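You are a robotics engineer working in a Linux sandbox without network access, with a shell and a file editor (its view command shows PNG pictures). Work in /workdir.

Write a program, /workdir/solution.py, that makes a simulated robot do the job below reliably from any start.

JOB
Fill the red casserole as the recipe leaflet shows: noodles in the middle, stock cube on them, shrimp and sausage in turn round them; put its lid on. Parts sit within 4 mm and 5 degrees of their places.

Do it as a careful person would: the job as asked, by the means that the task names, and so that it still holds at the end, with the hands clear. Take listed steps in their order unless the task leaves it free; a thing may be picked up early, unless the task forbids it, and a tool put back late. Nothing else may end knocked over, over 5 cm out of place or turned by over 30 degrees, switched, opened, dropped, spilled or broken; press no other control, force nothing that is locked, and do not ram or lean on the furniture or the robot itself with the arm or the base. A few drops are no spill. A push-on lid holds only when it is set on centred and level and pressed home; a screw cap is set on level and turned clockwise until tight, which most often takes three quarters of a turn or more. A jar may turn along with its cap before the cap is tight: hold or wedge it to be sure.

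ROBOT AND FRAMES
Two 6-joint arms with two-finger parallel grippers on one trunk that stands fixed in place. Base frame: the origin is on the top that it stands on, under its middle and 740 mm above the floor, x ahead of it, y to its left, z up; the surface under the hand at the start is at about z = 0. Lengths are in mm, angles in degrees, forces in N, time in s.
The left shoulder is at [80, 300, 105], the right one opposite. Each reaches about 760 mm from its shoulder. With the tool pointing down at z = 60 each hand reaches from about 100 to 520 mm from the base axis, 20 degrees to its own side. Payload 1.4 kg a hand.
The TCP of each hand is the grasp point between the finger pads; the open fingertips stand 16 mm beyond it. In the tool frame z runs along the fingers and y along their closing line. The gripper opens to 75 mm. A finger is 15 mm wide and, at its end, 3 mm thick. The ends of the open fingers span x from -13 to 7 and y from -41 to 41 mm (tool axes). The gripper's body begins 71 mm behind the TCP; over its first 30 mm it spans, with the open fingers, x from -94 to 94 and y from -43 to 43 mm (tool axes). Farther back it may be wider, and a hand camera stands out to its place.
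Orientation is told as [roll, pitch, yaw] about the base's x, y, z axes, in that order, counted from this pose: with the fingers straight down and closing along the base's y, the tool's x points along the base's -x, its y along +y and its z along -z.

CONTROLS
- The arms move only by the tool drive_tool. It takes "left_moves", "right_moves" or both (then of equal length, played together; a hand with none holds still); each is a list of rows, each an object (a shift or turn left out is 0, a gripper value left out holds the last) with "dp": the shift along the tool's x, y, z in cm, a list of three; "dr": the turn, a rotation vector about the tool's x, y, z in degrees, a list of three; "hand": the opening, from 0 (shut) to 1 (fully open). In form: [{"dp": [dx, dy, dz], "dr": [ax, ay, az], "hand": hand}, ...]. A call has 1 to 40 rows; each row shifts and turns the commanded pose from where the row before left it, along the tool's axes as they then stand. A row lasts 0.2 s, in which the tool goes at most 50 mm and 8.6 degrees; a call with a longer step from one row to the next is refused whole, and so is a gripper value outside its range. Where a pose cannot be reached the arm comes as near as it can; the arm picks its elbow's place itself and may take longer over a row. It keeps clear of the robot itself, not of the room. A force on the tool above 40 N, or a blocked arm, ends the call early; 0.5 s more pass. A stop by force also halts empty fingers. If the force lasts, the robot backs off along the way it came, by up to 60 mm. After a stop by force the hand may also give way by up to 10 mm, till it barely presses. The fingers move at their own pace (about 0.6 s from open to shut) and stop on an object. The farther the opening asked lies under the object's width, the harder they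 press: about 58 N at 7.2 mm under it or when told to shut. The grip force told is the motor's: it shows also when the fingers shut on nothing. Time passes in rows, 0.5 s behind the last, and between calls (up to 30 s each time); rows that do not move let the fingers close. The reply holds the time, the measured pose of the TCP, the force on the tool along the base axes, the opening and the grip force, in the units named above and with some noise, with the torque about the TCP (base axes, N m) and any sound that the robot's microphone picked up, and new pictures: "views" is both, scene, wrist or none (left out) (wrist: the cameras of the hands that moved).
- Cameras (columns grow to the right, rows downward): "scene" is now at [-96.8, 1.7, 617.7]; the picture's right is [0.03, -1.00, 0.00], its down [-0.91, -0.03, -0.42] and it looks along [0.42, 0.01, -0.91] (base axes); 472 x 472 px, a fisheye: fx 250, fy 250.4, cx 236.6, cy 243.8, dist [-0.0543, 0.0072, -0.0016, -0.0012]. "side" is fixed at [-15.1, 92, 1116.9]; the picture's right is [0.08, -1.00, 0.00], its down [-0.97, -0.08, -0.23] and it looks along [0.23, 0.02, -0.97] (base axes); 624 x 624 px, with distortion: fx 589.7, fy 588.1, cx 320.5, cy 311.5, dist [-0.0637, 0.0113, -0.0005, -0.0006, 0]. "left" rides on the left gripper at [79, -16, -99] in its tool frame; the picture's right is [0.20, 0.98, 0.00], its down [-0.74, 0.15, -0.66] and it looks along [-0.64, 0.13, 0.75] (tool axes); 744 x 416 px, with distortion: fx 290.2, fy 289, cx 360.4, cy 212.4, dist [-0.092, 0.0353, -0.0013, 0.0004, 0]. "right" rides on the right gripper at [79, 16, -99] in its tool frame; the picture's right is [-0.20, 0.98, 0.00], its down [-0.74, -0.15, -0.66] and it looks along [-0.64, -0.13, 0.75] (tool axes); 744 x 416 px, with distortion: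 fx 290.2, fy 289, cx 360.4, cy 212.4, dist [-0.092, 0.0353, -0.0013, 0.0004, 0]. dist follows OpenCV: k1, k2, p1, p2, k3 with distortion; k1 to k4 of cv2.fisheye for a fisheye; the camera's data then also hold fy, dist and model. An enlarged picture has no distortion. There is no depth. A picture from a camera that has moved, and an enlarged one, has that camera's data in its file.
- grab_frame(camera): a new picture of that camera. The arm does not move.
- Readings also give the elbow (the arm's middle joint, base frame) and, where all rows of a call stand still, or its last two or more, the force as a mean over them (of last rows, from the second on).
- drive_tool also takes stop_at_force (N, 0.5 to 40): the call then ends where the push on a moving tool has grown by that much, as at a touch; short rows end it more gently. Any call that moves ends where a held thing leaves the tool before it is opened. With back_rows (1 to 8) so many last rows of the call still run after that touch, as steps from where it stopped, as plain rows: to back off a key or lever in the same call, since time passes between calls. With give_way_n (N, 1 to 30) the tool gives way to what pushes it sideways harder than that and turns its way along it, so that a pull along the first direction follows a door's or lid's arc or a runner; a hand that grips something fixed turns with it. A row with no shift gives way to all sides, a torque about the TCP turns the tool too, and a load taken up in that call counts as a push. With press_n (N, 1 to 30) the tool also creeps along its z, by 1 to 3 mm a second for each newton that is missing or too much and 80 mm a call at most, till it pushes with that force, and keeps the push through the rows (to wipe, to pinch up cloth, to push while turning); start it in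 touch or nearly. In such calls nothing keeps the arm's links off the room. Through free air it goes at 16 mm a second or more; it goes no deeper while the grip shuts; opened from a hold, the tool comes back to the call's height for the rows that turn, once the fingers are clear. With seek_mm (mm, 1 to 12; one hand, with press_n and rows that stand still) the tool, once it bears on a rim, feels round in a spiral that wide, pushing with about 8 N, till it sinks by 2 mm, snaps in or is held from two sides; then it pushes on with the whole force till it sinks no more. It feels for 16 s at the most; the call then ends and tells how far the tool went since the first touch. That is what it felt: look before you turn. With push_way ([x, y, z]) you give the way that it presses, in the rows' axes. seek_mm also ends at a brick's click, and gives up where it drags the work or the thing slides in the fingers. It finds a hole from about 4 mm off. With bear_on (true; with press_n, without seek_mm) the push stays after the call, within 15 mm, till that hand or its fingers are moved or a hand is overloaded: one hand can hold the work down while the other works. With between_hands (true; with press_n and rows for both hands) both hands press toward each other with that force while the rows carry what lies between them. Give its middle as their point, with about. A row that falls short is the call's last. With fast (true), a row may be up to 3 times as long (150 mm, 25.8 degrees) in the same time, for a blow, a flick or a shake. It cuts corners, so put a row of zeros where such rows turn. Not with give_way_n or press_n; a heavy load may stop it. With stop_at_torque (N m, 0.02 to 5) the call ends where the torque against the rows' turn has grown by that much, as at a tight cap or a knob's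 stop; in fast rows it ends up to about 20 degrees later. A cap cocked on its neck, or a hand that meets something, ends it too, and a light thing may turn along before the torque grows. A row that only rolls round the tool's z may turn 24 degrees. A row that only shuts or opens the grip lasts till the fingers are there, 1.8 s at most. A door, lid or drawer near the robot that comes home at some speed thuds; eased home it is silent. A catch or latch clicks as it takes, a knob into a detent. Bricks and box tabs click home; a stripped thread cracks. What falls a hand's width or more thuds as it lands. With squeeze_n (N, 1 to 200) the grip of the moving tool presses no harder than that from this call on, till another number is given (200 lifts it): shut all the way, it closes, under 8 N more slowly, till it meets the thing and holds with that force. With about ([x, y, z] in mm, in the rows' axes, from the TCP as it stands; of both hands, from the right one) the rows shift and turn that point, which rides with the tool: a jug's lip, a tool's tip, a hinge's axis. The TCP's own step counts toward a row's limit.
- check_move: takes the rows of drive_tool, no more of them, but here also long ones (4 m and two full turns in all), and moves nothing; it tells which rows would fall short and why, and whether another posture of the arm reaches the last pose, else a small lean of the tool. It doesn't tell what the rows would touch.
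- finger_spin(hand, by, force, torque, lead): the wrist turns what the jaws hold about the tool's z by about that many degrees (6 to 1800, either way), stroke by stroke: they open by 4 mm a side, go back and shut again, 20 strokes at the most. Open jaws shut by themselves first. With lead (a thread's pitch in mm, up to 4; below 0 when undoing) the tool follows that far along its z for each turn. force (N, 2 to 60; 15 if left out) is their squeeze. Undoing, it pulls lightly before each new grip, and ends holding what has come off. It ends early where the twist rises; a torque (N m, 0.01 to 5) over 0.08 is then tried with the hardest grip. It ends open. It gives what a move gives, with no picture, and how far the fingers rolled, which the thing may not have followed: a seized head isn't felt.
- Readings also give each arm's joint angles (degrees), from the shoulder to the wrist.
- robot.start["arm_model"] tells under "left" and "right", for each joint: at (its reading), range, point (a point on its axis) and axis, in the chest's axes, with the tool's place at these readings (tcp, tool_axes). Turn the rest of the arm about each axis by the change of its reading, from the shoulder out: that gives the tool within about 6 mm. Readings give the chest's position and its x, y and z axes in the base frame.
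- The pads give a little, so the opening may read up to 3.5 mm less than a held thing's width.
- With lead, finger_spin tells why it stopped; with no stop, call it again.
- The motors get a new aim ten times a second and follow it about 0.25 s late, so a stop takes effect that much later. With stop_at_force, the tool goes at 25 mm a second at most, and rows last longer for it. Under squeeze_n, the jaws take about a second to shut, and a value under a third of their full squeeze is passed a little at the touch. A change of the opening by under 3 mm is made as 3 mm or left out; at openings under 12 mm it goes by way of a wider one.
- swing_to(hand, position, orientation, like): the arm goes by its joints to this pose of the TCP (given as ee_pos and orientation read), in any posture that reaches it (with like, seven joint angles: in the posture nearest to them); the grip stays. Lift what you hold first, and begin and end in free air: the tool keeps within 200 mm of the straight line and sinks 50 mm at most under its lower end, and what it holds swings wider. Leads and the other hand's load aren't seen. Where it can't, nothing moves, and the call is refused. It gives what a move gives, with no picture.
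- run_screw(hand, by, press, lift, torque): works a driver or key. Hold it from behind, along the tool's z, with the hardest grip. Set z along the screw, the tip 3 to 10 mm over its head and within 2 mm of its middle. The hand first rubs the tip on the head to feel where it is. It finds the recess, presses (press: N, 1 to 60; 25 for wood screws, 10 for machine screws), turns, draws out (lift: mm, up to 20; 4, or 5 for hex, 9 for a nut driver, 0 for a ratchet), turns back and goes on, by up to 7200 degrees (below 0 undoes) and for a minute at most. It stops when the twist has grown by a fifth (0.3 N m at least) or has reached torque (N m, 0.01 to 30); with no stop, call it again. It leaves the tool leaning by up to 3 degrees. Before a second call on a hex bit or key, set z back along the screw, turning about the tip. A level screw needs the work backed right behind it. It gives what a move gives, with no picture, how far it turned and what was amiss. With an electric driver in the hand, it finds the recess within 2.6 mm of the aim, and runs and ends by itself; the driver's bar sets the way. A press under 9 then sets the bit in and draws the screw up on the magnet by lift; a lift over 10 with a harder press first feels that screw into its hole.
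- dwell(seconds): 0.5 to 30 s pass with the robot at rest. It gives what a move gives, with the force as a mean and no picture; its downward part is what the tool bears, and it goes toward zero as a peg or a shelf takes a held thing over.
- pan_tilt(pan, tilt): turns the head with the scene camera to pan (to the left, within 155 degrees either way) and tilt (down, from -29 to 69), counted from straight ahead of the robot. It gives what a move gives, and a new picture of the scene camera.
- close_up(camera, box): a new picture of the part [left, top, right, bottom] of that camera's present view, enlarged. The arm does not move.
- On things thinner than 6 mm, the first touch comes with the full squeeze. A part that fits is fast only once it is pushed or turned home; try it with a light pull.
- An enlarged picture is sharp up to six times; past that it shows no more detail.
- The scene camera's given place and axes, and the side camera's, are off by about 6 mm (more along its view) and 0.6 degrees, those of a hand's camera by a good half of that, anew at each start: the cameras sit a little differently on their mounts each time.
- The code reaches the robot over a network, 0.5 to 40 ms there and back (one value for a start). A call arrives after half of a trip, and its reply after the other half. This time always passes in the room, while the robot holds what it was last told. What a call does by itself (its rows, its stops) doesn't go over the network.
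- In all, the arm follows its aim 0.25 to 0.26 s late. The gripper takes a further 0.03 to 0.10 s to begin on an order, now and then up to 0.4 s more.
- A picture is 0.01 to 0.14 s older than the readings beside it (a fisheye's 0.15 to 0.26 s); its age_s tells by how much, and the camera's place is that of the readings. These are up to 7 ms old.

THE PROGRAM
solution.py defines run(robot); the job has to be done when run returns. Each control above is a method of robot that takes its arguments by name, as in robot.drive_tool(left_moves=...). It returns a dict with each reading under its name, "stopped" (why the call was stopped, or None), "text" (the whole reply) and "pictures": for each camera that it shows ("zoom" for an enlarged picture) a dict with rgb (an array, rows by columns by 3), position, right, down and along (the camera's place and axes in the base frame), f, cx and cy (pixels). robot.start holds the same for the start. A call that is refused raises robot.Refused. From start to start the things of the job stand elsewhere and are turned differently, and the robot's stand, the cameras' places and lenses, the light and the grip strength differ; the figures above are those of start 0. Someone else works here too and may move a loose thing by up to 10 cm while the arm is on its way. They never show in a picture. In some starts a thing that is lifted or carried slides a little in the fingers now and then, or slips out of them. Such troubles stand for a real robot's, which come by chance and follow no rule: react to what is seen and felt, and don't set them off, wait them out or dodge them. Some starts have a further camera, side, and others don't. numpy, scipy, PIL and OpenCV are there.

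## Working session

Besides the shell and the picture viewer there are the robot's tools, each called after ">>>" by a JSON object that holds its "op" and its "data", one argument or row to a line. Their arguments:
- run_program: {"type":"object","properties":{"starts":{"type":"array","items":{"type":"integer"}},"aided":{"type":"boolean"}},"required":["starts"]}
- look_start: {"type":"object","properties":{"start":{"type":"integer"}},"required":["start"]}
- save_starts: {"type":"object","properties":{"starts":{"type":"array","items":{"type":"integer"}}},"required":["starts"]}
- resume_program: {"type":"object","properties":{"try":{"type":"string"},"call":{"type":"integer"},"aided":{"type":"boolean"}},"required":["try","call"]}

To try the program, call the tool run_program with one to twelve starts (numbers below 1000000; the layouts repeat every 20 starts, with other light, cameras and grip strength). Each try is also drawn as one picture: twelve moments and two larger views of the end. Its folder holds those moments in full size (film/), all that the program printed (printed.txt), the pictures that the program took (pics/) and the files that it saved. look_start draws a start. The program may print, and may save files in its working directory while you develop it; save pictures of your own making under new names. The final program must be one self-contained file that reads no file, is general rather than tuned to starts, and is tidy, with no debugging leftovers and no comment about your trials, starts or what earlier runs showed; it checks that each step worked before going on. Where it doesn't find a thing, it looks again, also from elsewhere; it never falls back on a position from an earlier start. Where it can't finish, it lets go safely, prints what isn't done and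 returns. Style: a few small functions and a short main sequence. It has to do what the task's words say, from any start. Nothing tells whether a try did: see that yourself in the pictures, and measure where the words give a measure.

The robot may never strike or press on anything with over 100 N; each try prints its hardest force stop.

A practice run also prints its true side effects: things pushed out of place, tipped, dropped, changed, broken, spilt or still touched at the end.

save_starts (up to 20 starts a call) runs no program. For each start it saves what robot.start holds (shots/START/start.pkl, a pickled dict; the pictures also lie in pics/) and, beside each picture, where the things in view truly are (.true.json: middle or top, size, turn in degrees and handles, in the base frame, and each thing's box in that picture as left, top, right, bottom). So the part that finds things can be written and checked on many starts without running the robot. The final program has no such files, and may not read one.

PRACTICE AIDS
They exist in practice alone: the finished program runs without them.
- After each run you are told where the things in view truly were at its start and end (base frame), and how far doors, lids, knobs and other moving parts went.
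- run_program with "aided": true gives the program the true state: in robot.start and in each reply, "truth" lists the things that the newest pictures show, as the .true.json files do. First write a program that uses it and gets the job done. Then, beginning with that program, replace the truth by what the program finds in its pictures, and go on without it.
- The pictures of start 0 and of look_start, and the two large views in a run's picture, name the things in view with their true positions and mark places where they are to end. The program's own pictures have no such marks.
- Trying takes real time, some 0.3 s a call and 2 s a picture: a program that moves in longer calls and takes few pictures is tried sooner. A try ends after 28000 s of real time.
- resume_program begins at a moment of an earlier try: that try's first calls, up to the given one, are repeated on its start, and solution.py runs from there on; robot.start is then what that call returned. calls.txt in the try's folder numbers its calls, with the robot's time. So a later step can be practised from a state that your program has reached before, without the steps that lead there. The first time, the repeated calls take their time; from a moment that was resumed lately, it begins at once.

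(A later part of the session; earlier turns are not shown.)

```bash
cd /workdir; cat src/a_geometry.py src/b_arm.py
```

```text
"""Fills the red casserole as its recipe leaflet shows, then puts the lid on.

Lengths are in mm and angles in degrees. A pose is a 4 x 4 matrix in the base frame.
"""
import re
from contextlib import suppress
from dataclasses import dataclass, replace
from functools import cache, cached_property
from itertools import product

import cv2
import numpy as np
from numpy.linalg import inv, norm
from scipy.optimize import least_squares
from scipy.spatial.transform import Rotation


class Trouble(Exception):
    """A step did not work."""


class Hindered(Trouble):
    """A move falls short, as when the robot's own body is in its way."""


class Blocked(Trouble):
    """The tool bears on something before it is down."""


# ---------------------------------------------------------------- poses

def shift(x=0.0, y=0.0, z=0.0):
    offsets = np.stack(np.broadcast_arrays(x, y, z), -1)
    pose = np.tile(np.eye(4), offsets.shape[:-1] + (1, 1))
    pose[..., :3, 3] = offsets
    return pose


def turn(axis, degrees):
    angle = np.radians(degrees)
    i, j = ('xyz'.index(axis) + 1) % 3, ('xyz'.index(axis) + 2) % 3
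    pose = np.tile(np.eye(4), np.shape(angle) + (1, 1))
    pose[..., i, i] = pose[..., j, j] = np.cos(angle)
    pose[..., j, i], pose[..., i, j] = np.sin(angle), -np.sin(angle)
    return pose


def twist(numbers):
    """The pose of a shift and a rotation vector."""
    pose = shift(*numbers[:3])
    pose[:3, :3] = Rotation.from_rotvec(numbers[3:], degrees=True).as_matrix()
    return pose


def untwist(pose):
    return np.r_[pose[:3, 3], Rotation.from_matrix(pose[:3, :3]).as_rotvec(degrees=True)]


def apply(pose, points):
    return np.asarray(points) @ np.swapaxes(pose[..., :3, :3], -1, -2) + pose[..., None, :3, 3]


def heading(pose):
    return np.degrees(np.arctan2(pose[1, 0], pose[0, 0]))


def slant(pose):
    return np.degrees(np.arccos(np.clip(pose[..., 2, 2], -1, 1)))


def difference(pose, other):
    """How far apart two poses are, in mm and in degrees."""
    change = untwist(inv(pose) @ other)
    return norm(change[:3]), norm(change[3:])


def levelled(pose):
    return shift(*pose[:3, 3]) @ turn('z', heading(pose))


def about(pose, change):
    """The pose shifted, and turned about its own origin, along the base axes."""
    return shift(*pose[:3, 3]) @ change @ shift(*-pose[:3, 3]) @ pose


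def grid(*axes):
    return np.array(list(product(*axes)), float)


def circle(radius, z=0.0, count=24):
    angle = np.linspace(0, 2 * np.pi, count, endpoint=False)
    return np.c_[radius * np.cos(angle), radius * np.sin(angle), np.full(count, z)]


def soften(misses):
    """Shrinks large misses, so that they count for little in a least-squares fit."""
    return np.sign(misses) * np.sqrt(np.log1p(misses ** 2))


# ---------------------------------------------------------------- cameras

WARM = np.float32([1, -1.75, .75])


class View:
    """An enlarged picture, which has no distortion, with the pose of its camera and the shapes that block it."""

    def __init__(self, picture, pose, blocks=()):
        self.rgb, self.neutral = picture['rgb'].astype(np.float32), picture['neutral']
        self.focal, self.centre = picture['f'], np.array([picture['cx'], picture['cy']])
        self.pose = pose
        self.clear = np.pad(np.ones(np.subtract(self.rgb.shape[:2], 8), bool), 4) & ~self.silhouette(blocks)

    @cached_property
    def logs(self):
        return np.log(cv2.GaussianBlur(self.rgb, (0, 0), 1) + 12)

    def contrast(self, weights):
        image = self.logs @ np.float32(weights)
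        return image - np.median(image[::4, ::4])

    @cached_property
    def warmth(self):
        """Red and brown are positive, yellow and green negative; wood, white and grey are zero."""
        burnt_out = np.clip((self.rgb[..., 0] - 232) / 15, 0, 1) * np.clip(self.logs @ [10, 0, -10] - 2.6, 0, 1)
        image = self.logs @ WARM
        return image - np.clip(np.median(image[::4, ::4]), self.neutral - .015, self.neutral + .015) + .08 * burnt_out

    def pixels(self, points):
        return flatten(points, self.pose) * self.focal + self.centre

    def rays(self, pixels):
        """Directions in the camera's own axes."""
        return np.c_[(pixels - self.centre) / self.focal, np.ones(len(pixels))]

    def pixel_size(self, point):
        return norm(point - self.pose[:3, 3]) / self.focal

    def at_height(self, point, z):
        """Where the line of sight through a point is at a given height."""
        eye = self.pose[:3, 3]
        return eye + (point - eye) * (z - eye[2]) / (point[2] - eye[2])

    def sample(self, image, points):
        """The image at a two-dimensional array of points, NaN outside it."""
        pixels = self.pixels(points).astype(np.float32)
        return cv2.remap(np.float32(image), pixels, None, cv2.INTER_LINEAR, borderValue=(np.nan,) * 3)

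    def shows(self, points):
        column, row = np.clip(self.pixels(points), 0, np.subtract(self.clear.shape[::-1], 1)).astype(int).T
        return self.clear[row, column]

    def silhouette(self, shapes):
        return fill_hulls(self.rgb.shape[:2], map(self.pixels, shapes))


def flatten(points, camera):
    local = (points - camera[:3, 3]) @ camera[:3, :3]
    return local[..., :2] / np.maximum(local[..., 2:], 1)


def fill_hulls(size, pixel_sets):
    mask = np.zeros(size, np.uint8)
    for pixels in pixel_sets:
        cv2.fillConvexPoly(mask, cv2.convexHull(np.int32(np.clip(pixels, -1e5, 1e5).round())), 1)
    return mask > 0


def camera_pose(picture):
    pose = shift(*picture['position'])
    pose[:3, :3] = Rotation.from_matrix(np.c_[picture['right'], picture['down'], picture['along']]).as_matrix()
    return pose


def close_up(robot, name, pose, points):
    """A picture that just holds the points, or the whole view if there are none."""
    lens = robot.start['pictures'][name]
    size = np.array(lens['rgb'].shape[1::-1])
    low, high = np.zeros(2), size
    if points is not None:
        local = apply(inv(pose), points)
        aside = norm(local[:, :2], axis=1)
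        angle = np.minimum(np.arctan2(aside, local[:, 2]), 1.1)
        out = angle if lens.get('model') == 'fisheye' else np.tan(angle)
        out = out * (1 + lens['dist'][0] * out ** 2 + lens['dist'][1] * out ** 4)
        pixels = local[:, :2] * (lens['f'] * out / aside)[:, None] + [lens['cx'], lens['cy']]
        low, high = np.clip(pixels.min(0), 0, size - 60), np.clip(pixels.max(0), 60, size)
    picture = robot.close_up(camera=name, box=[int(side) for side in np.r_[low, high]])['pictures']['zoom']
    lit = lens['rgb'][lens['rgb'].min(2) > 40]
    return {**picture, 'neutral': np.median(np.log(lit + 12.) @ WARM)}


# ---------------------------------------------------------------- arms

UPPER_ARM, FOREARM, WRIST, ELBOW_BEND = 264.0, 252.2, 74.0, 13.76
LINKS = [shift(x=20), shift(z=UPPER_ARM), shift(z=FOREARM), shift(z=WRIST), shift(), shift(44, 0, 166.3)]
LOWEST = np.array([-130, -80, 22, -85, -82, -114])
HIGHEST = np.array([130, 110, 168, 86, 82, 114])
DOWN = turn('y', 180)

# How an arm differs from its readings: what is expected, and how far off that may be.
FLAWS = np.array([[0, 0, 0, 0, -.8, 0],                      # shoulder mount
                  [0, 0, 0, 0, 0, 0],                        # camera mount
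                  [0, 0, 0, 0, 0, 0],                        # joint offsets
                  [0, .04, .1, .3, .85, 0],                  # sag per N m
                  [.21, .05, .03, .08, .11, .04]])           # slack in the gears
FLAW_SPREAD = np.array([[12, 12, 6, .5, .5, .1], [2, 2, 2.5, .3, .3, .3], [2, 1.5, 1.5, 2.5, 2, 4],
                        [1e-3, .03, .06, .15, .2, 1e-3], [.04, .03, .02, .04, .05, .03]])


def forward(shoulder, joints):
    angles = joints + ELBOW_BEND * np.array([0, 0, -1, 1, 0, 0])
    pose = shoulder
    for number, (axis, link) in enumerate(zip('zyyyxz', LINKS)):
        pose = pose @ turn(axis, angles[..., number]) @ link
    return pose


def inverse(shoulder, pose, elbow=None):
    """The joint angles for tool poses, NaN where the arm is too short. A known elbow angle steadies them."""
    wrist = inv(shoulder) @ pose @ inv(LINKS[5])
    swing = np.degrees(np.arctan2(wrist[..., 1, 3], wrist[..., 0, 3]))
    wrist = turn('z', -swing) @ wrist
    pitch = np.arctan2(wrist[..., 0, 2], wrist[..., 2, 2]) % (2 * np.pi)
    out = wrist[..., 0, 3] - LINKS[0][0, 3] - WRIST * np.sin(pitch)
    up = wrist[..., 2, 3] - WRIST * np.cos(pitch)
    with np.errstate(invalid='ignore'):
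        bend = np.arccos((out ** 2 + up ** 2 - UPPER_ARM ** 2 - FOREARM ** 2) / (2 * UPPER_ARM * FOREARM))
    bend = bend if elbow is None else np.radians(elbow - ELBOW_BEND)
    upper = np.arctan2(out, up) - np.arctan2(FOREARM * np.sin(bend), UPPER_ARM + FOREARM * np.cos(bend))
    elbow = bend + np.radians(ELBOW_BEND)
    lean = -np.arcsin(np.clip(wrist[..., 1, 2], -1, 1))
    roll = np.arctan2(wrist[..., 1, 0], wrist[..., 1, 1])
    return np.degrees(np.stack([np.radians(swing), upper, elbow, pitch - upper - elbow, lean, roll], -1))


def burden(joints):
    """The arm's weight on each joint, in N m."""
    upper, fore, wrist, lean = np.sin(np.radians([joints[1], joints[1:3].sum() - ELBOW_BEND,
                                                  joints[1:4].sum(), joints[4]]))
    return np.r_[0, np.cumsum([1.6 * wrist, 5 * fore, 8.5 * upper])[::-1], -.6 * lean, 0]


def rows_through(poses):
    return [{'dp': list(move[:3] / 10), 'dr': list(move[3:])} for move in map(untwist, inv(poses[:-1]) @ poses[1:])]


def fingers(opening):
    """The two fingers in the tool's axes, amply."""
    sections = ((18, -8, 6), (-12, -32, 8.5), (-37, -54, 18), (-55, -96, 26))
    return [np.array([(x, side * (opening / 2 + y), z) for z, back, thick in sections
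                      for x, y in product((back, 10), (-2.5, thick))]) for side in (1, -1)]


def shortfall(pose, actual):
    """What a pose lacks to be at another: x, y, z and heading."""
    return np.r_[(pose - actual)[:3, 3], heading(pose @ inv(actual))]


class Arm:
    """One arm with its camera. `motors` are the angles it reads, `joints` the true ones."""

    def __init__(self, robot, name):
        self.robot, self.name = robot, name
        self.side = 1 if name == 'left' else -1
        self.origin = shift(60, 300 * self.side, 105)
        self.parked = np.array([30. * self.side, -25, 80, 80, 0, 0])
        self.flaws = FLAWS.copy()
        self.read(robot.start)
        self.mount = inv(forward(self.origin, self.motors)) @ camera_pose(robot.start['pictures'][name])
        self.aim, self.adrift, self.load = self.motors, False, None
        self.friction, self.bias = np.array([.45, 1.3, 1, 1.1, .9, .9]), np.zeros(6)
        self.way, self.turned_at, self.play_then = np.zeros(6), self.motors, np.zeros(6)

    def read(self, reply):
        self.reading = {'position': reply[self.name + '_ee_pos'], 'orientation': reply[self.name + '_orientation'],
                        'like': reply[self.name + '_joint angles']}
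        pose = shift(*self.reading['position'])
        pose[:3, :3] = Rotation.from_euler('xyz', self.reading['orientation'], degrees=True).as_matrix()
        self.motors = inverse(self.origin, pose @ DOWN, self.reading['like'][3])
        self.opening, self.upthrust = reply[self.name + '_opening'], reply[self.name + '_force'][2]

    def play(self, motors):
        """Where each joint is within its slack, from -1 to 1."""
        return np.clip(self.play_then - (motors - self.turned_at) / np.maximum(self.flaws[4], .01), -1, 1)

    def true_joints(self, motors, play):
        return motors + self.flaws[2] + self.flaws[3] * burden(motors) + self.flaws[4] * play

    def camera_at(self, motors, play):
        return forward(self.shoulder, self.true_joints(motors, play)) @ self.lens

    @property
    def shoulder(self):
        return self.origin @ twist(self.flaws[0])

    @property
    def lens(self):
        return self.mount @ twist(self.flaws[1])

    @property
    def joints(self):
        return self.true_joints(self.motors, self.play(self.motors))

    @property
    def pose(self):
        return forward(self.shoulder, self.joints)

    def spare(self, joints):
        """Degrees left to the nearest joint limit, negative when out of reach."""
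        motors = joints - self.flaws[2]
        return np.nan_to_num(np.minimum(motors - LOWEST, HIGHEST - motors).min(-1), nan=-99)

    def look(self, points=None):
        picture = close_up(self.robot, self.name, self.pose @ self.lens, points)
        motors = inverse(self.origin, camera_pose(picture) @ inv(self.mount))
        motors = self.motors if np.isnan(motors).any() else motors
        camera = self.camera_at(motors, self.play(self.motors))
        view = View(picture, camera, [apply(camera @ inv(self.lens), finger) for finger in fingers(self.opening)])
        view.posture = motors, self.play(self.motors)
        return view

    def lead(self, motors):
        """How far the aim has to be ahead of the motors to overcome their friction and the load."""
        load = np.r_[1, .45 + .095 * abs(burden(motors)[1]), 1, 1, 1, 1]
        return self.way * self.friction * load + self.bias

    def rows_to(self, aim, step):
        aim = np.clip(aim, LOWEST - 1.5, HIGHEST + 1.5)
        span = aim - self.aim
        lengths = np.abs(span) @ np.array([11, 11, 9, 4.3, 3, .8]), np.abs(span).sum()
        for count in range(1, int(max(lengths[0] / step, lengths[1] / 8)) + 2):
            poses = forward(self.origin, self.aim + span * np.linspace(0, 1, count + 1)[:, None])
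            rows = rows_through(poses)
            if all(norm(row['dp']) <= step / 10 and norm(row['dr']) <= 8 for row in rows):
                break
        self.aim = aim
        return rows

    def allowed(self, path, opening):
        """Whether the robot's own body leaves room to go through true joint angles, once at the first of them."""
        way = np.vstack([np.linspace(self.joints, path[0], 4)[:-1], path])
        aims = [2 * joints - self.true_joints(joints, 0) for joints in way[1:]]
        aims = np.clip(aims + np.sign(np.diff(way, axis=0)) * self.friction, LOWEST - 1.5, HIGHEST + 1.5)
        rows = rows_through(forward(self.origin, np.vstack([self.aim, aims])))
        text = self.robot.check_move(**{self.name + '_moves': [{**row, 'hand': opening / 75} for row in rows]})['text']
        return all(int(last_short) < 3 for last_short in re.findall(r'(\d+) \(row', text))

    def back_away(self):
        """Moves up and away from the nearest part of the robot's body."""
        pose = forward(self.origin, self.aim)
        away = min(pose[:2, 3] - [(0, 0), (60, 300), (60, -300)], key=norm)
        self.drive(self.rows_to(inverse(self.origin, shift(*22 * away / norm(away), 20) @ pose), 20))

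    def relax(self):
        """Aims at where the arm is, which also sets the aim right after a move that fell short."""
        self.aim, self.way, self.adrift = self.motors, np.zeros(6), True
        with suppress(self.robot.Refused):
            self.read(self.robot.swing_to(hand=self.name, **self.reading))
            self.adrift = False

    def drive(self, rows, **options):
        for first in range(0, len(rows), 40):
            try:
                reply = self.robot.drive_tool(**{self.name + '_moves': rows[first:first + 40]}, **options)
            except self.robot.Refused as refusal:
                self.relax()
                raise Trouble(f'the {self.name} arm refused a move') from refusal
            self.read(reply)
            if reply['stopped'] or 'short by' in reply['text']:
                print('STOP', reply['stopped'], [x[58:170] for x in reply['text'].split('\n') if 'short' in x], self.aim.round(1), self.motors.round(1))  # DEBUG
                self.relax()
                trouble = Trouble if reply['stopped'] and 'would meet' not in reply['text'] else Hindered
                raise trouble(f"the {self.name} arm was stopped: {reply['stopped'] or 'it fell short'}")

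    def follow(self, path, step=40):
        """Goes through true joint angles, at most `step` mm in a row, and learns how far to aim ahead."""
        if self.adrift:
            self.relax()
        rows, motors, aim_before = [], self.motors, self.aim
        for joints in path:
            change = joints - self.true_joints(motors, self.play(motors))
            moving = np.abs(change) > .07
            turning = moving & (np.sign(change) != self.way)
            if turning.any():
                self.play_then = np.where(turning, self.play(motors), self.play_then)
                self.turned_at = np.where(turning, motors, self.turned_at)
                self.way = np.where(turning, np.sign(change), self.way)
                rows += self.rows_to(np.where(turning, motors + self.lead(motors), self.aim), 40)
            motors = np.where(moving, 2 * joints - self.true_joints(joints, -self.way), motors)
            rows += self.rows_to(np.where(moving, motors + self.lead(motors), self.aim), step)
        self.drive(rows + [{}] * (2 if step > 15 or not rows else 0))
        surplus = np.where(self.aim != aim_before, self.aim - self.motors - self.lead(self.motors), 0)
        lesson = .35 * surplus - .21 * np.clip(surplus, -.5, .5)
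        self.friction = np.clip(self.friction + lesson * self.way, .2, 2.5)
        self.bias = np.clip(self.bias + lesson, -1.5, 1.5)

    def line(self, pose, step=12):
        """Goes straight to a tool pose."""
        start = self.pose
        move = untwist(inv(start) @ pose)
        shares = np.linspace(0, 1, int(norm(move[:3]) / 12) + 2)[1:]
        path = inverse(self.shoulder, np.array([start @ twist(move * share) for share in shares]))
        if self.spare(path).min() < -2:
            raise Trouble(f'the {self.name} arm cannot reach')
        self.follow(path, step)

    def change_for(self, move, numbers, parts):
        """The turns of some joints by which the tool makes some parts of a small move in x, y, z and heading."""
        now, turns = self.pose, np.eye(6)[numbers]
        effects = np.array([shortfall(pose, now) for pose in forward(self.shoulder, self.joints + turns)])
        return np.linalg.lstsq(effects.T[parts], move[parts], rcond=None)[0] @ turns

    def edge(self, pose, most):
        """Goes to a pose near by with just the joints that step finely, unless that tips the tool too much."""
        change = self.change_for(shortfall(pose, self.pose), [1, 3, 4, 5], [0, 1, 2, 3])
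        if np.abs(change[:5]).max() < most and self.spare(self.joints + change) > 0:
            self.follow([self.joints + change], 12)
        else:
            self.line(pose)

    def settle(self, pose, within):
        """Brings the tool to a pose, but does not go on pressing if it stays above it."""
        learnt, lag = (self.friction, self.bias), 0
        for _ in range(6):
            if norm(shortfall(pose, self.pose) * [1, 1, .7, .7]) < within:
                return
            self.edge(pose, 1.5)
            above = (self.pose - pose)[2, 3]
            lag = lag + above if above > 1.5 else 0
            if lag > 7 and self.upthrust > 7:
                self.friction, self.bias = learnt
                self.relax()
                raise Blocked(f'the {self.name} hand bears on something')

    def nudge(self, point, way):
        """Moves the fingertips along a level way as far as a point, with the wrist alone and without overshooting."""
        for attempt in range(10):
            lacking = (point - self.pose[:3, 3]) @ way
            if lacking < .6:
                return
            step = lacking - np.clip(lacking - 1.2, 0, 2.5) + .3 * max(attempt - 3, 0)
            self.follow([self.joints + self.change_for(np.r_[step * way, 0], [3, 4, 5], [0, 1, 3])], 4)

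    def grip(self, opening, **options):
        self.drive([{'hand': opening / 75}], **options)
```

```bash
cd /workdir; cat src/c_casserole.py src/d_things.py
```

```text
# ---------------------------------------------------------------- the casserole
# Its own frame: the origin under its middle, x to the right and y along the handles, as on the leaflet.

RIM_RADIUS, RIM_Z, FLOOR_Z = 110.0, 68.0, 5.0
HANDLE_Z = 54.0


def handle_marks():
    """Points on the middle line of the two handles, and the level direction across it."""
    legs = [([side * (30.2 - .15 * (out - 118)), end * out, HANDLE_Z], [side, .15 * end, 0])
            for end, side, out in product((1, -1), (1, -1), range(120, 136, 3))]
    return np.array(legs).transpose(1, 0, 2)


def ridges(view, image, points, across, width, reach, contrast):
    """Finds a bright line of the image near each point; gives which were found, and their rays."""
    offsets = np.arange(-reach - width, reach + width + .1, .25)
    side = int(width * 4)
    profiles = view.sample(image, points[:, None] + across[:, None] * offsets[:, None])
    height = np.nan_to_num(profiles[:, side:-side] - np.maximum(profiles[:, :-2 * side], profiles[:, 2 * side:]))
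    found = np.flatnonzero(height.max(1) > contrast)
    window = height[found].argmax(1)[:, None] + np.arange(2 * side + 1)
    bump = profiles[found[:, None], window]
    bump = np.nan_to_num(np.clip(bump - (bump[:, [side]] + bump[:, [0, -1]].max(1)[:, None]) / 2, 0, None))
    middle = (bump * offsets[window]).sum(1) / bump.sum(1)
    return found, view.rays(view.pixels(points[found] + across[found] * middle[:, None]))


def rim_image(view):
    rgb = cv2.GaussianBlur(view.rgb, (0, 0), .7)
    return (rgb[..., 0] - rgb[..., 1:].mean(2)) / (rgb.sum(2) + 30)


def handle_image(view):
    return -np.log(cv2.GaussianBlur(view.rgb, (0, 0), .7)[..., 0].clip(45))


def sight_marks(view, pot, reach):
    """The rim's red line and the black handles: points, directions along them, and the rays that show them."""
    marks = []
    for image, (points, across), width, contrast in (
            (rim_image(view), (circle(RIM_RADIUS, RIM_Z, 120), circle(1, 0, 120)), 3.25, .05),
            (handle_image(view), handle_marks(), 10, .35)):
        image = np.where(view.clear, image, np.nan)
        found, rays = ridges(view, image, apply(pot, points), across @ pot[:3, :3].T, width, reach, contrast)
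        marks.append([points[found], np.cross([0, 0, 1], across[found]), rays])
    return np.concatenate(marks, axis=1)


def mark_misses(marks, camera, pot):
    """By how many mm the rays miss their marks."""
    points, along, rays = marks
    local = inv(pot) @ camera
    normals = np.cross(rays @ local[:3, :3].T, along)
    return ((points - local[:3, 3]) * normals).sum(1) / norm(normals, axis=1)


def fit_casserole(view, pot, reach, spread):
    """The casserole's pose as this view shows it, within a spread in its own axes, and the marks that fit it."""
    change = np.zeros(6)
    for reach, scale in ((reach, reach / 6), (min(reach, 8), 1), (4, .4), (3, .3)):
        marks = sight_marks(view, pot @ twist(change), reach)
        change = least_squares(
            lambda x: np.r_[soften(mark_misses(marks, view.pose, pot @ twist(x)) / scale) / 2, x / spread], change).x
    pot = pot @ twist(change)
    return pot, marks[:, np.abs(mark_misses(marks, view.pose, pot)) < .9]


def calibrate(arm, scene):
    """Learns how the arm differs from its readings, from pictures of the casserole in many postures."""
    views = []
    for joints in calibration_postures(arm, scene):
        travel(arm, scene, joints)
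        views.append(arm.look())

    def misses(numbers):
        arm.flaws = FLAWS + numbers.reshape(FLAWS.shape) * FLAW_SPREAD
        return np.concatenate([mark_misses(marks, arm.camera_at(*view.posture), scene.pot)
                               for view, marks in sightings] + [[]])

    numbers = np.zeros(FLAWS.size)
    for reach in (32, 20, 8):
        for view in views:
            view.pose = arm.camera_at(*view.posture)
        sightings = [(view, fit_casserole(view, scene.pot, reach, [reach, reach, 5, 1, 1, 3])[1])
                     for view in views]
        sightings = [(view, marks) for view, marks in sightings if marks.shape[1] >= 40]
        numbers = least_squares(lambda x: np.r_[.6 * soften(misses(x) * 8 / reach), x], numbers).x
    error = np.abs(misses(numbers))
    print('cal', arm.name, len(sightings), np.percentile(error, [50, 90]).round(2), arm.flaws[:3].round(1).tolist())  # DEBUG
    if len(sightings) < 6 or np.percentile(error, 75) > 1.2:
        raise Trouble(f'the {arm.name} arm could not be calibrated')


def calibration_postures(arm, scene, count=10):
    """Widely differing postures from which the hand's camera has a good view of the rim."""
    x, y = scene.pot[:2, 3]
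    low, high = [150, y - 330, TRAVEL_Z, -10, -20, -105], [x + 80, y + 150, TRAVEL_Z + 50, 45, 20, 105]
    x, y, z, tilt, lean, roll = np.random.default_rng(0).uniform(low, high, (5000, 6)).T
    swing = np.degrees(np.arctan2(y - arm.origin[1, 3], x - arm.origin[0, 3]))
    poses = shift(x, y, z) @ turn('z', swing) @ turn('y', 180 - tilt) @ turn('x', lean) @ turn('z', roll)
    joints = inverse(arm.shoulder, poses)
    cameras = inv(poses @ arm.lens) @ scene.pot
    rim = apply(cameras, circle(RIM_RADIUS, RIM_Z))
    across, down = rim[..., 0] / np.abs(rim[..., 2]), rim[..., 1] / np.abs(rim[..., 2])
    seen = (rim[..., 2] > 0) & (np.abs(across) < 1.2) & (np.abs(down) < .68) & (np.abs(across) > down + .4)
    above = apply(inv(cameras), np.zeros((1, 3)))[:, 0] - [0, 0, RIM_Z]
    good = (arm.spare(joints) > 4) & (seen.mean(1) > .55) & (norm(above[:, :2], axis=1) < 1.6 * above[:, 2])
    joints = joints[good][clearance(arm, scene, poses[good], 75) > 18]
    if len(joints) < count:
        raise Trouble(f'the {arm.name} arm has no view of the casserole')
    chosen = [0]
    while len(chosen) < count:
        chosen.append(norm((joints[:, None] - joints[chosen]) * [2, 1.5, 1, 1, 1, .5], axis=2).min(1).argmax())
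    return sorted(joints[chosen], key=lambda posture: posture[5])


# ---------------------------------------------------------------- the things

@dataclass(eq=False)
class Kind:
    name: str
    half: tuple              # half its size
    rounding: float          # the corner radius of its outline from above
    pieces: list             # point sets whose convex hulls make up its shape
    turns: int               # how often it looks the same in a full turn
    warmth: tuple = ()       # the range of its colour, from the end that is nearer to zero
    glossy: bool = False     # whether its lower half takes on the colour of the ground
    sheen: float = 0         # how far it seems to stand off the casserole's wall because it mirrors it
    grip_yaws: tuple = ()    # ways in which the fingers may close on it
    rough_yaws: tuple = ()   # further ways, in which it may turn as they close
    tip_gap: float = 6       # how far the fingertips stay above its foot
    squeeze: float = 6       # N
    upright: 'Kind' = None   # what it is when stood up, if it lies on its side

    @property
    def family(self):
        return self.upright or self


@dataclass(eq=False)
class Solid:
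    """A box with rounded upright edges."""
    pose: np.ndarray
    half: tuple
    rounding: float = 0

    def distance(self, points):
        local = np.abs(apply(inv(self.pose), points)) - self.half
        corner = local[..., :2] + self.rounding
        side = norm(np.maximum(corner, 0), axis=-1) + np.minimum(corner.max(-1), 0) - self.rounding
        return np.hypot(np.maximum(side, 0), np.maximum(local[..., 2], 0)) + np.minimum(
            np.maximum(side, local[..., 2]), 0)

    def corners(self):
        return np.maximum(apply(self.pose, block(self.half, 0)), [-np.inf, -np.inf, 0])


@dataclass(eq=False)
class Thing:
    kind: Kind
    pose: np.ndarray
    quality: float = 1            # how well its outline fitted
    surveyed: np.ndarray = None   # its place as the head's camera saw it

    @property
    def middle(self):
        return self.pose[:3, 3]

    @property
    def solid(self):
        return Solid(self.pose, self.kind.half, self.kind.rounding)

    def shapes(self, grown=0):
        return [apply(self.pose, piece * (1 + grown / np.array(self.kind.half))) for piece in self.kind.pieces]


def lathe(*rings):
    return np.vstack([circle(radius, z, 36) for radius, z in rings])


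def block(half, bevel):
    return np.vstack([grid((1, -1), (1, -1), (1, -1)) * (np.array(half) - bevel * (1 - axis)) for axis in np.eye(3)])


def chain(*beads):
    """A bent body through beads given by x, y, z, radius and half height."""
    ball = np.vstack([circle(np.cos(angle), np.sin(angle), 16) for angle in np.radians(range(-88, 89, 22))])
    beads = [ball * [radius, radius, height] + [x, y, z] for x, y, z, radius, height in beads]
    return [np.vstack(pair) for pair in zip(beads, beads[1:])]


def fallen(kind):
    """The same thing on its side, with its axis along x."""
    return replace(kind, half=kind.half[::-1], rounding=min(kind.rounding, 4), turns=2, upright=kind,
                   pieces=[apply(turn('y', 90), piece) for piece in kind.pieces],
                   grip_yaws=(0, 90), rough_yaws=(20, 40, 70, 110, 140, 160))


def alike(kind):
    """The turns that leave a thing looking the same."""
    return turn('z', np.arange(kind.turns) * 360 / kind.turns)


def nearest_alike(kind, pose, other):
    """The same thing's pose, turned as nearly like another as it looks the same."""
    poses = pose @ alike(kind)
    return poses[(poses[:, :3, :3] * other[:3, :3]).sum((1, 2)).argmax()]


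NOODLES = Kind('noodle block', (23, 45, 12), 0, [block((23, 44.5, 10), 2.6)], 2, (-.12, -.33),
               grip_yaws=(90,), rough_yaws=(65, 77, 103, 115), squeeze=12)
SHRIMP = Kind('shrimp', (20.5, 16.5, 7.5), 13,
              chain((-11.5, -9.9, -1.8, 7.6, 5.7), (-14.2, -1.8, -.3, 7.2, 5.3), (-9.4, 5.5, .3, 8.7, 7.2),
                    (-1.6, 8.7, .3, 8.9, 7.3), (7, 5.3, 0, 9.7, 8.2), (11.5, -4, 0, 9.8, 7)), 1, (.05, 2),
              grip_yaws=(90, 99, -77, -87), rough_yaws=(*range(-60, 61, 20), *range(120, 241, 20)),
              tip_gap=-.5, sheen=1.2)
SAUSAGE = Kind('sausage', (16.5, 16.5, 14), 16.5,
               [lathe((13.8, -13.6), (15.8, -10.4), (16.7, -4), (16.7, 4), (15.8, 10.4), (13.8, 13.6))], 24, (.15, 2),
               glossy=True, grip_yaws=(0,))
CUBE = Kind('stock cube', (10.5, 10.5, 9.5), 0, [block((10.5, 10.5, 9.5), .6)], 4, (.05, 2),
            grip_yaws=(0,), rough_yaws=(15, 30, 60, 75), tip_gap=4)
KNOB = Kind('lid', (17, 17, 6), 17, [lathe((16, -6), (17, -4), (17, 4), (15, 6)), lathe((8, -6), (8, -20)),
                                     lathe((15, -22), (9, -18))], 24, grip_yaws=(0,), tip_gap=-3, squeeze=200)
HOLED_ROUND = Kind('holed sausage round', (17, 17, 10.5), 17, [lathe((15, -10.5), (17, 0), (15, 10.5))], 24, (.15, 2))
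PEPPER = Kind('pepper square', (16, 16, 5), 5, [block((16, 16, 5), 3)], 4, (-.35, -3))
BLADE = Kind('shut fingers', (9, 0, 12), 0, [block((9, 0, 12), 0)], 2, grip_yaws=(0,), tip_gap=13)
FINGER_BACK = 4.9
POSTURES = {SAUSAGE: [SAUSAGE, fallen(SAUSAGE)], PEPPER: [PEPPER], NOODLES: [NOODLES], SHRIMP: [SHRIMP],
            CUBE: [CUBE, fallen(CUBE)]}
KNOB_Z, LID_RADIUS, SEAT_Z = 52.0, 113.0, 60.0

# The leaflet's steps: what goes in, and its places in the casserole's frame.
QUARTERS = turn('z', [0, 90, 180, 270])
RECIPE = [(NOODLES, shift([23.8, -23.8], 0, FLOOR_Z + 12)),
          (SHRIMP, QUARTERS @ shift(-27.1, 76.3, FLOOR_Z + 7.5) @ turn('z', -6)),
          (SAUSAGE, QUARTERS @ shift(29.3, 71, FLOOR_Z + 14)),
          (CUBE, shift([0], 0, FLOOR_Z + 24 + 9.5))]
TOLERANCE = np.array([4, 5])     # mm and degrees


def misfit(thing, place):
    """How far a thing is from a place, as a share of what the job allows."""
    offset = inv(place) @ nearest_alike(thing.kind, thing.pose, place)
    askew = 0 if thing.kind is SAUSAGE else abs(heading(offset))
    return max(*(norm(offset[:2, 3]), askew) / TOLERANCE, slant(offset) / 10, 9 * bool(thing.kind.upright))
```

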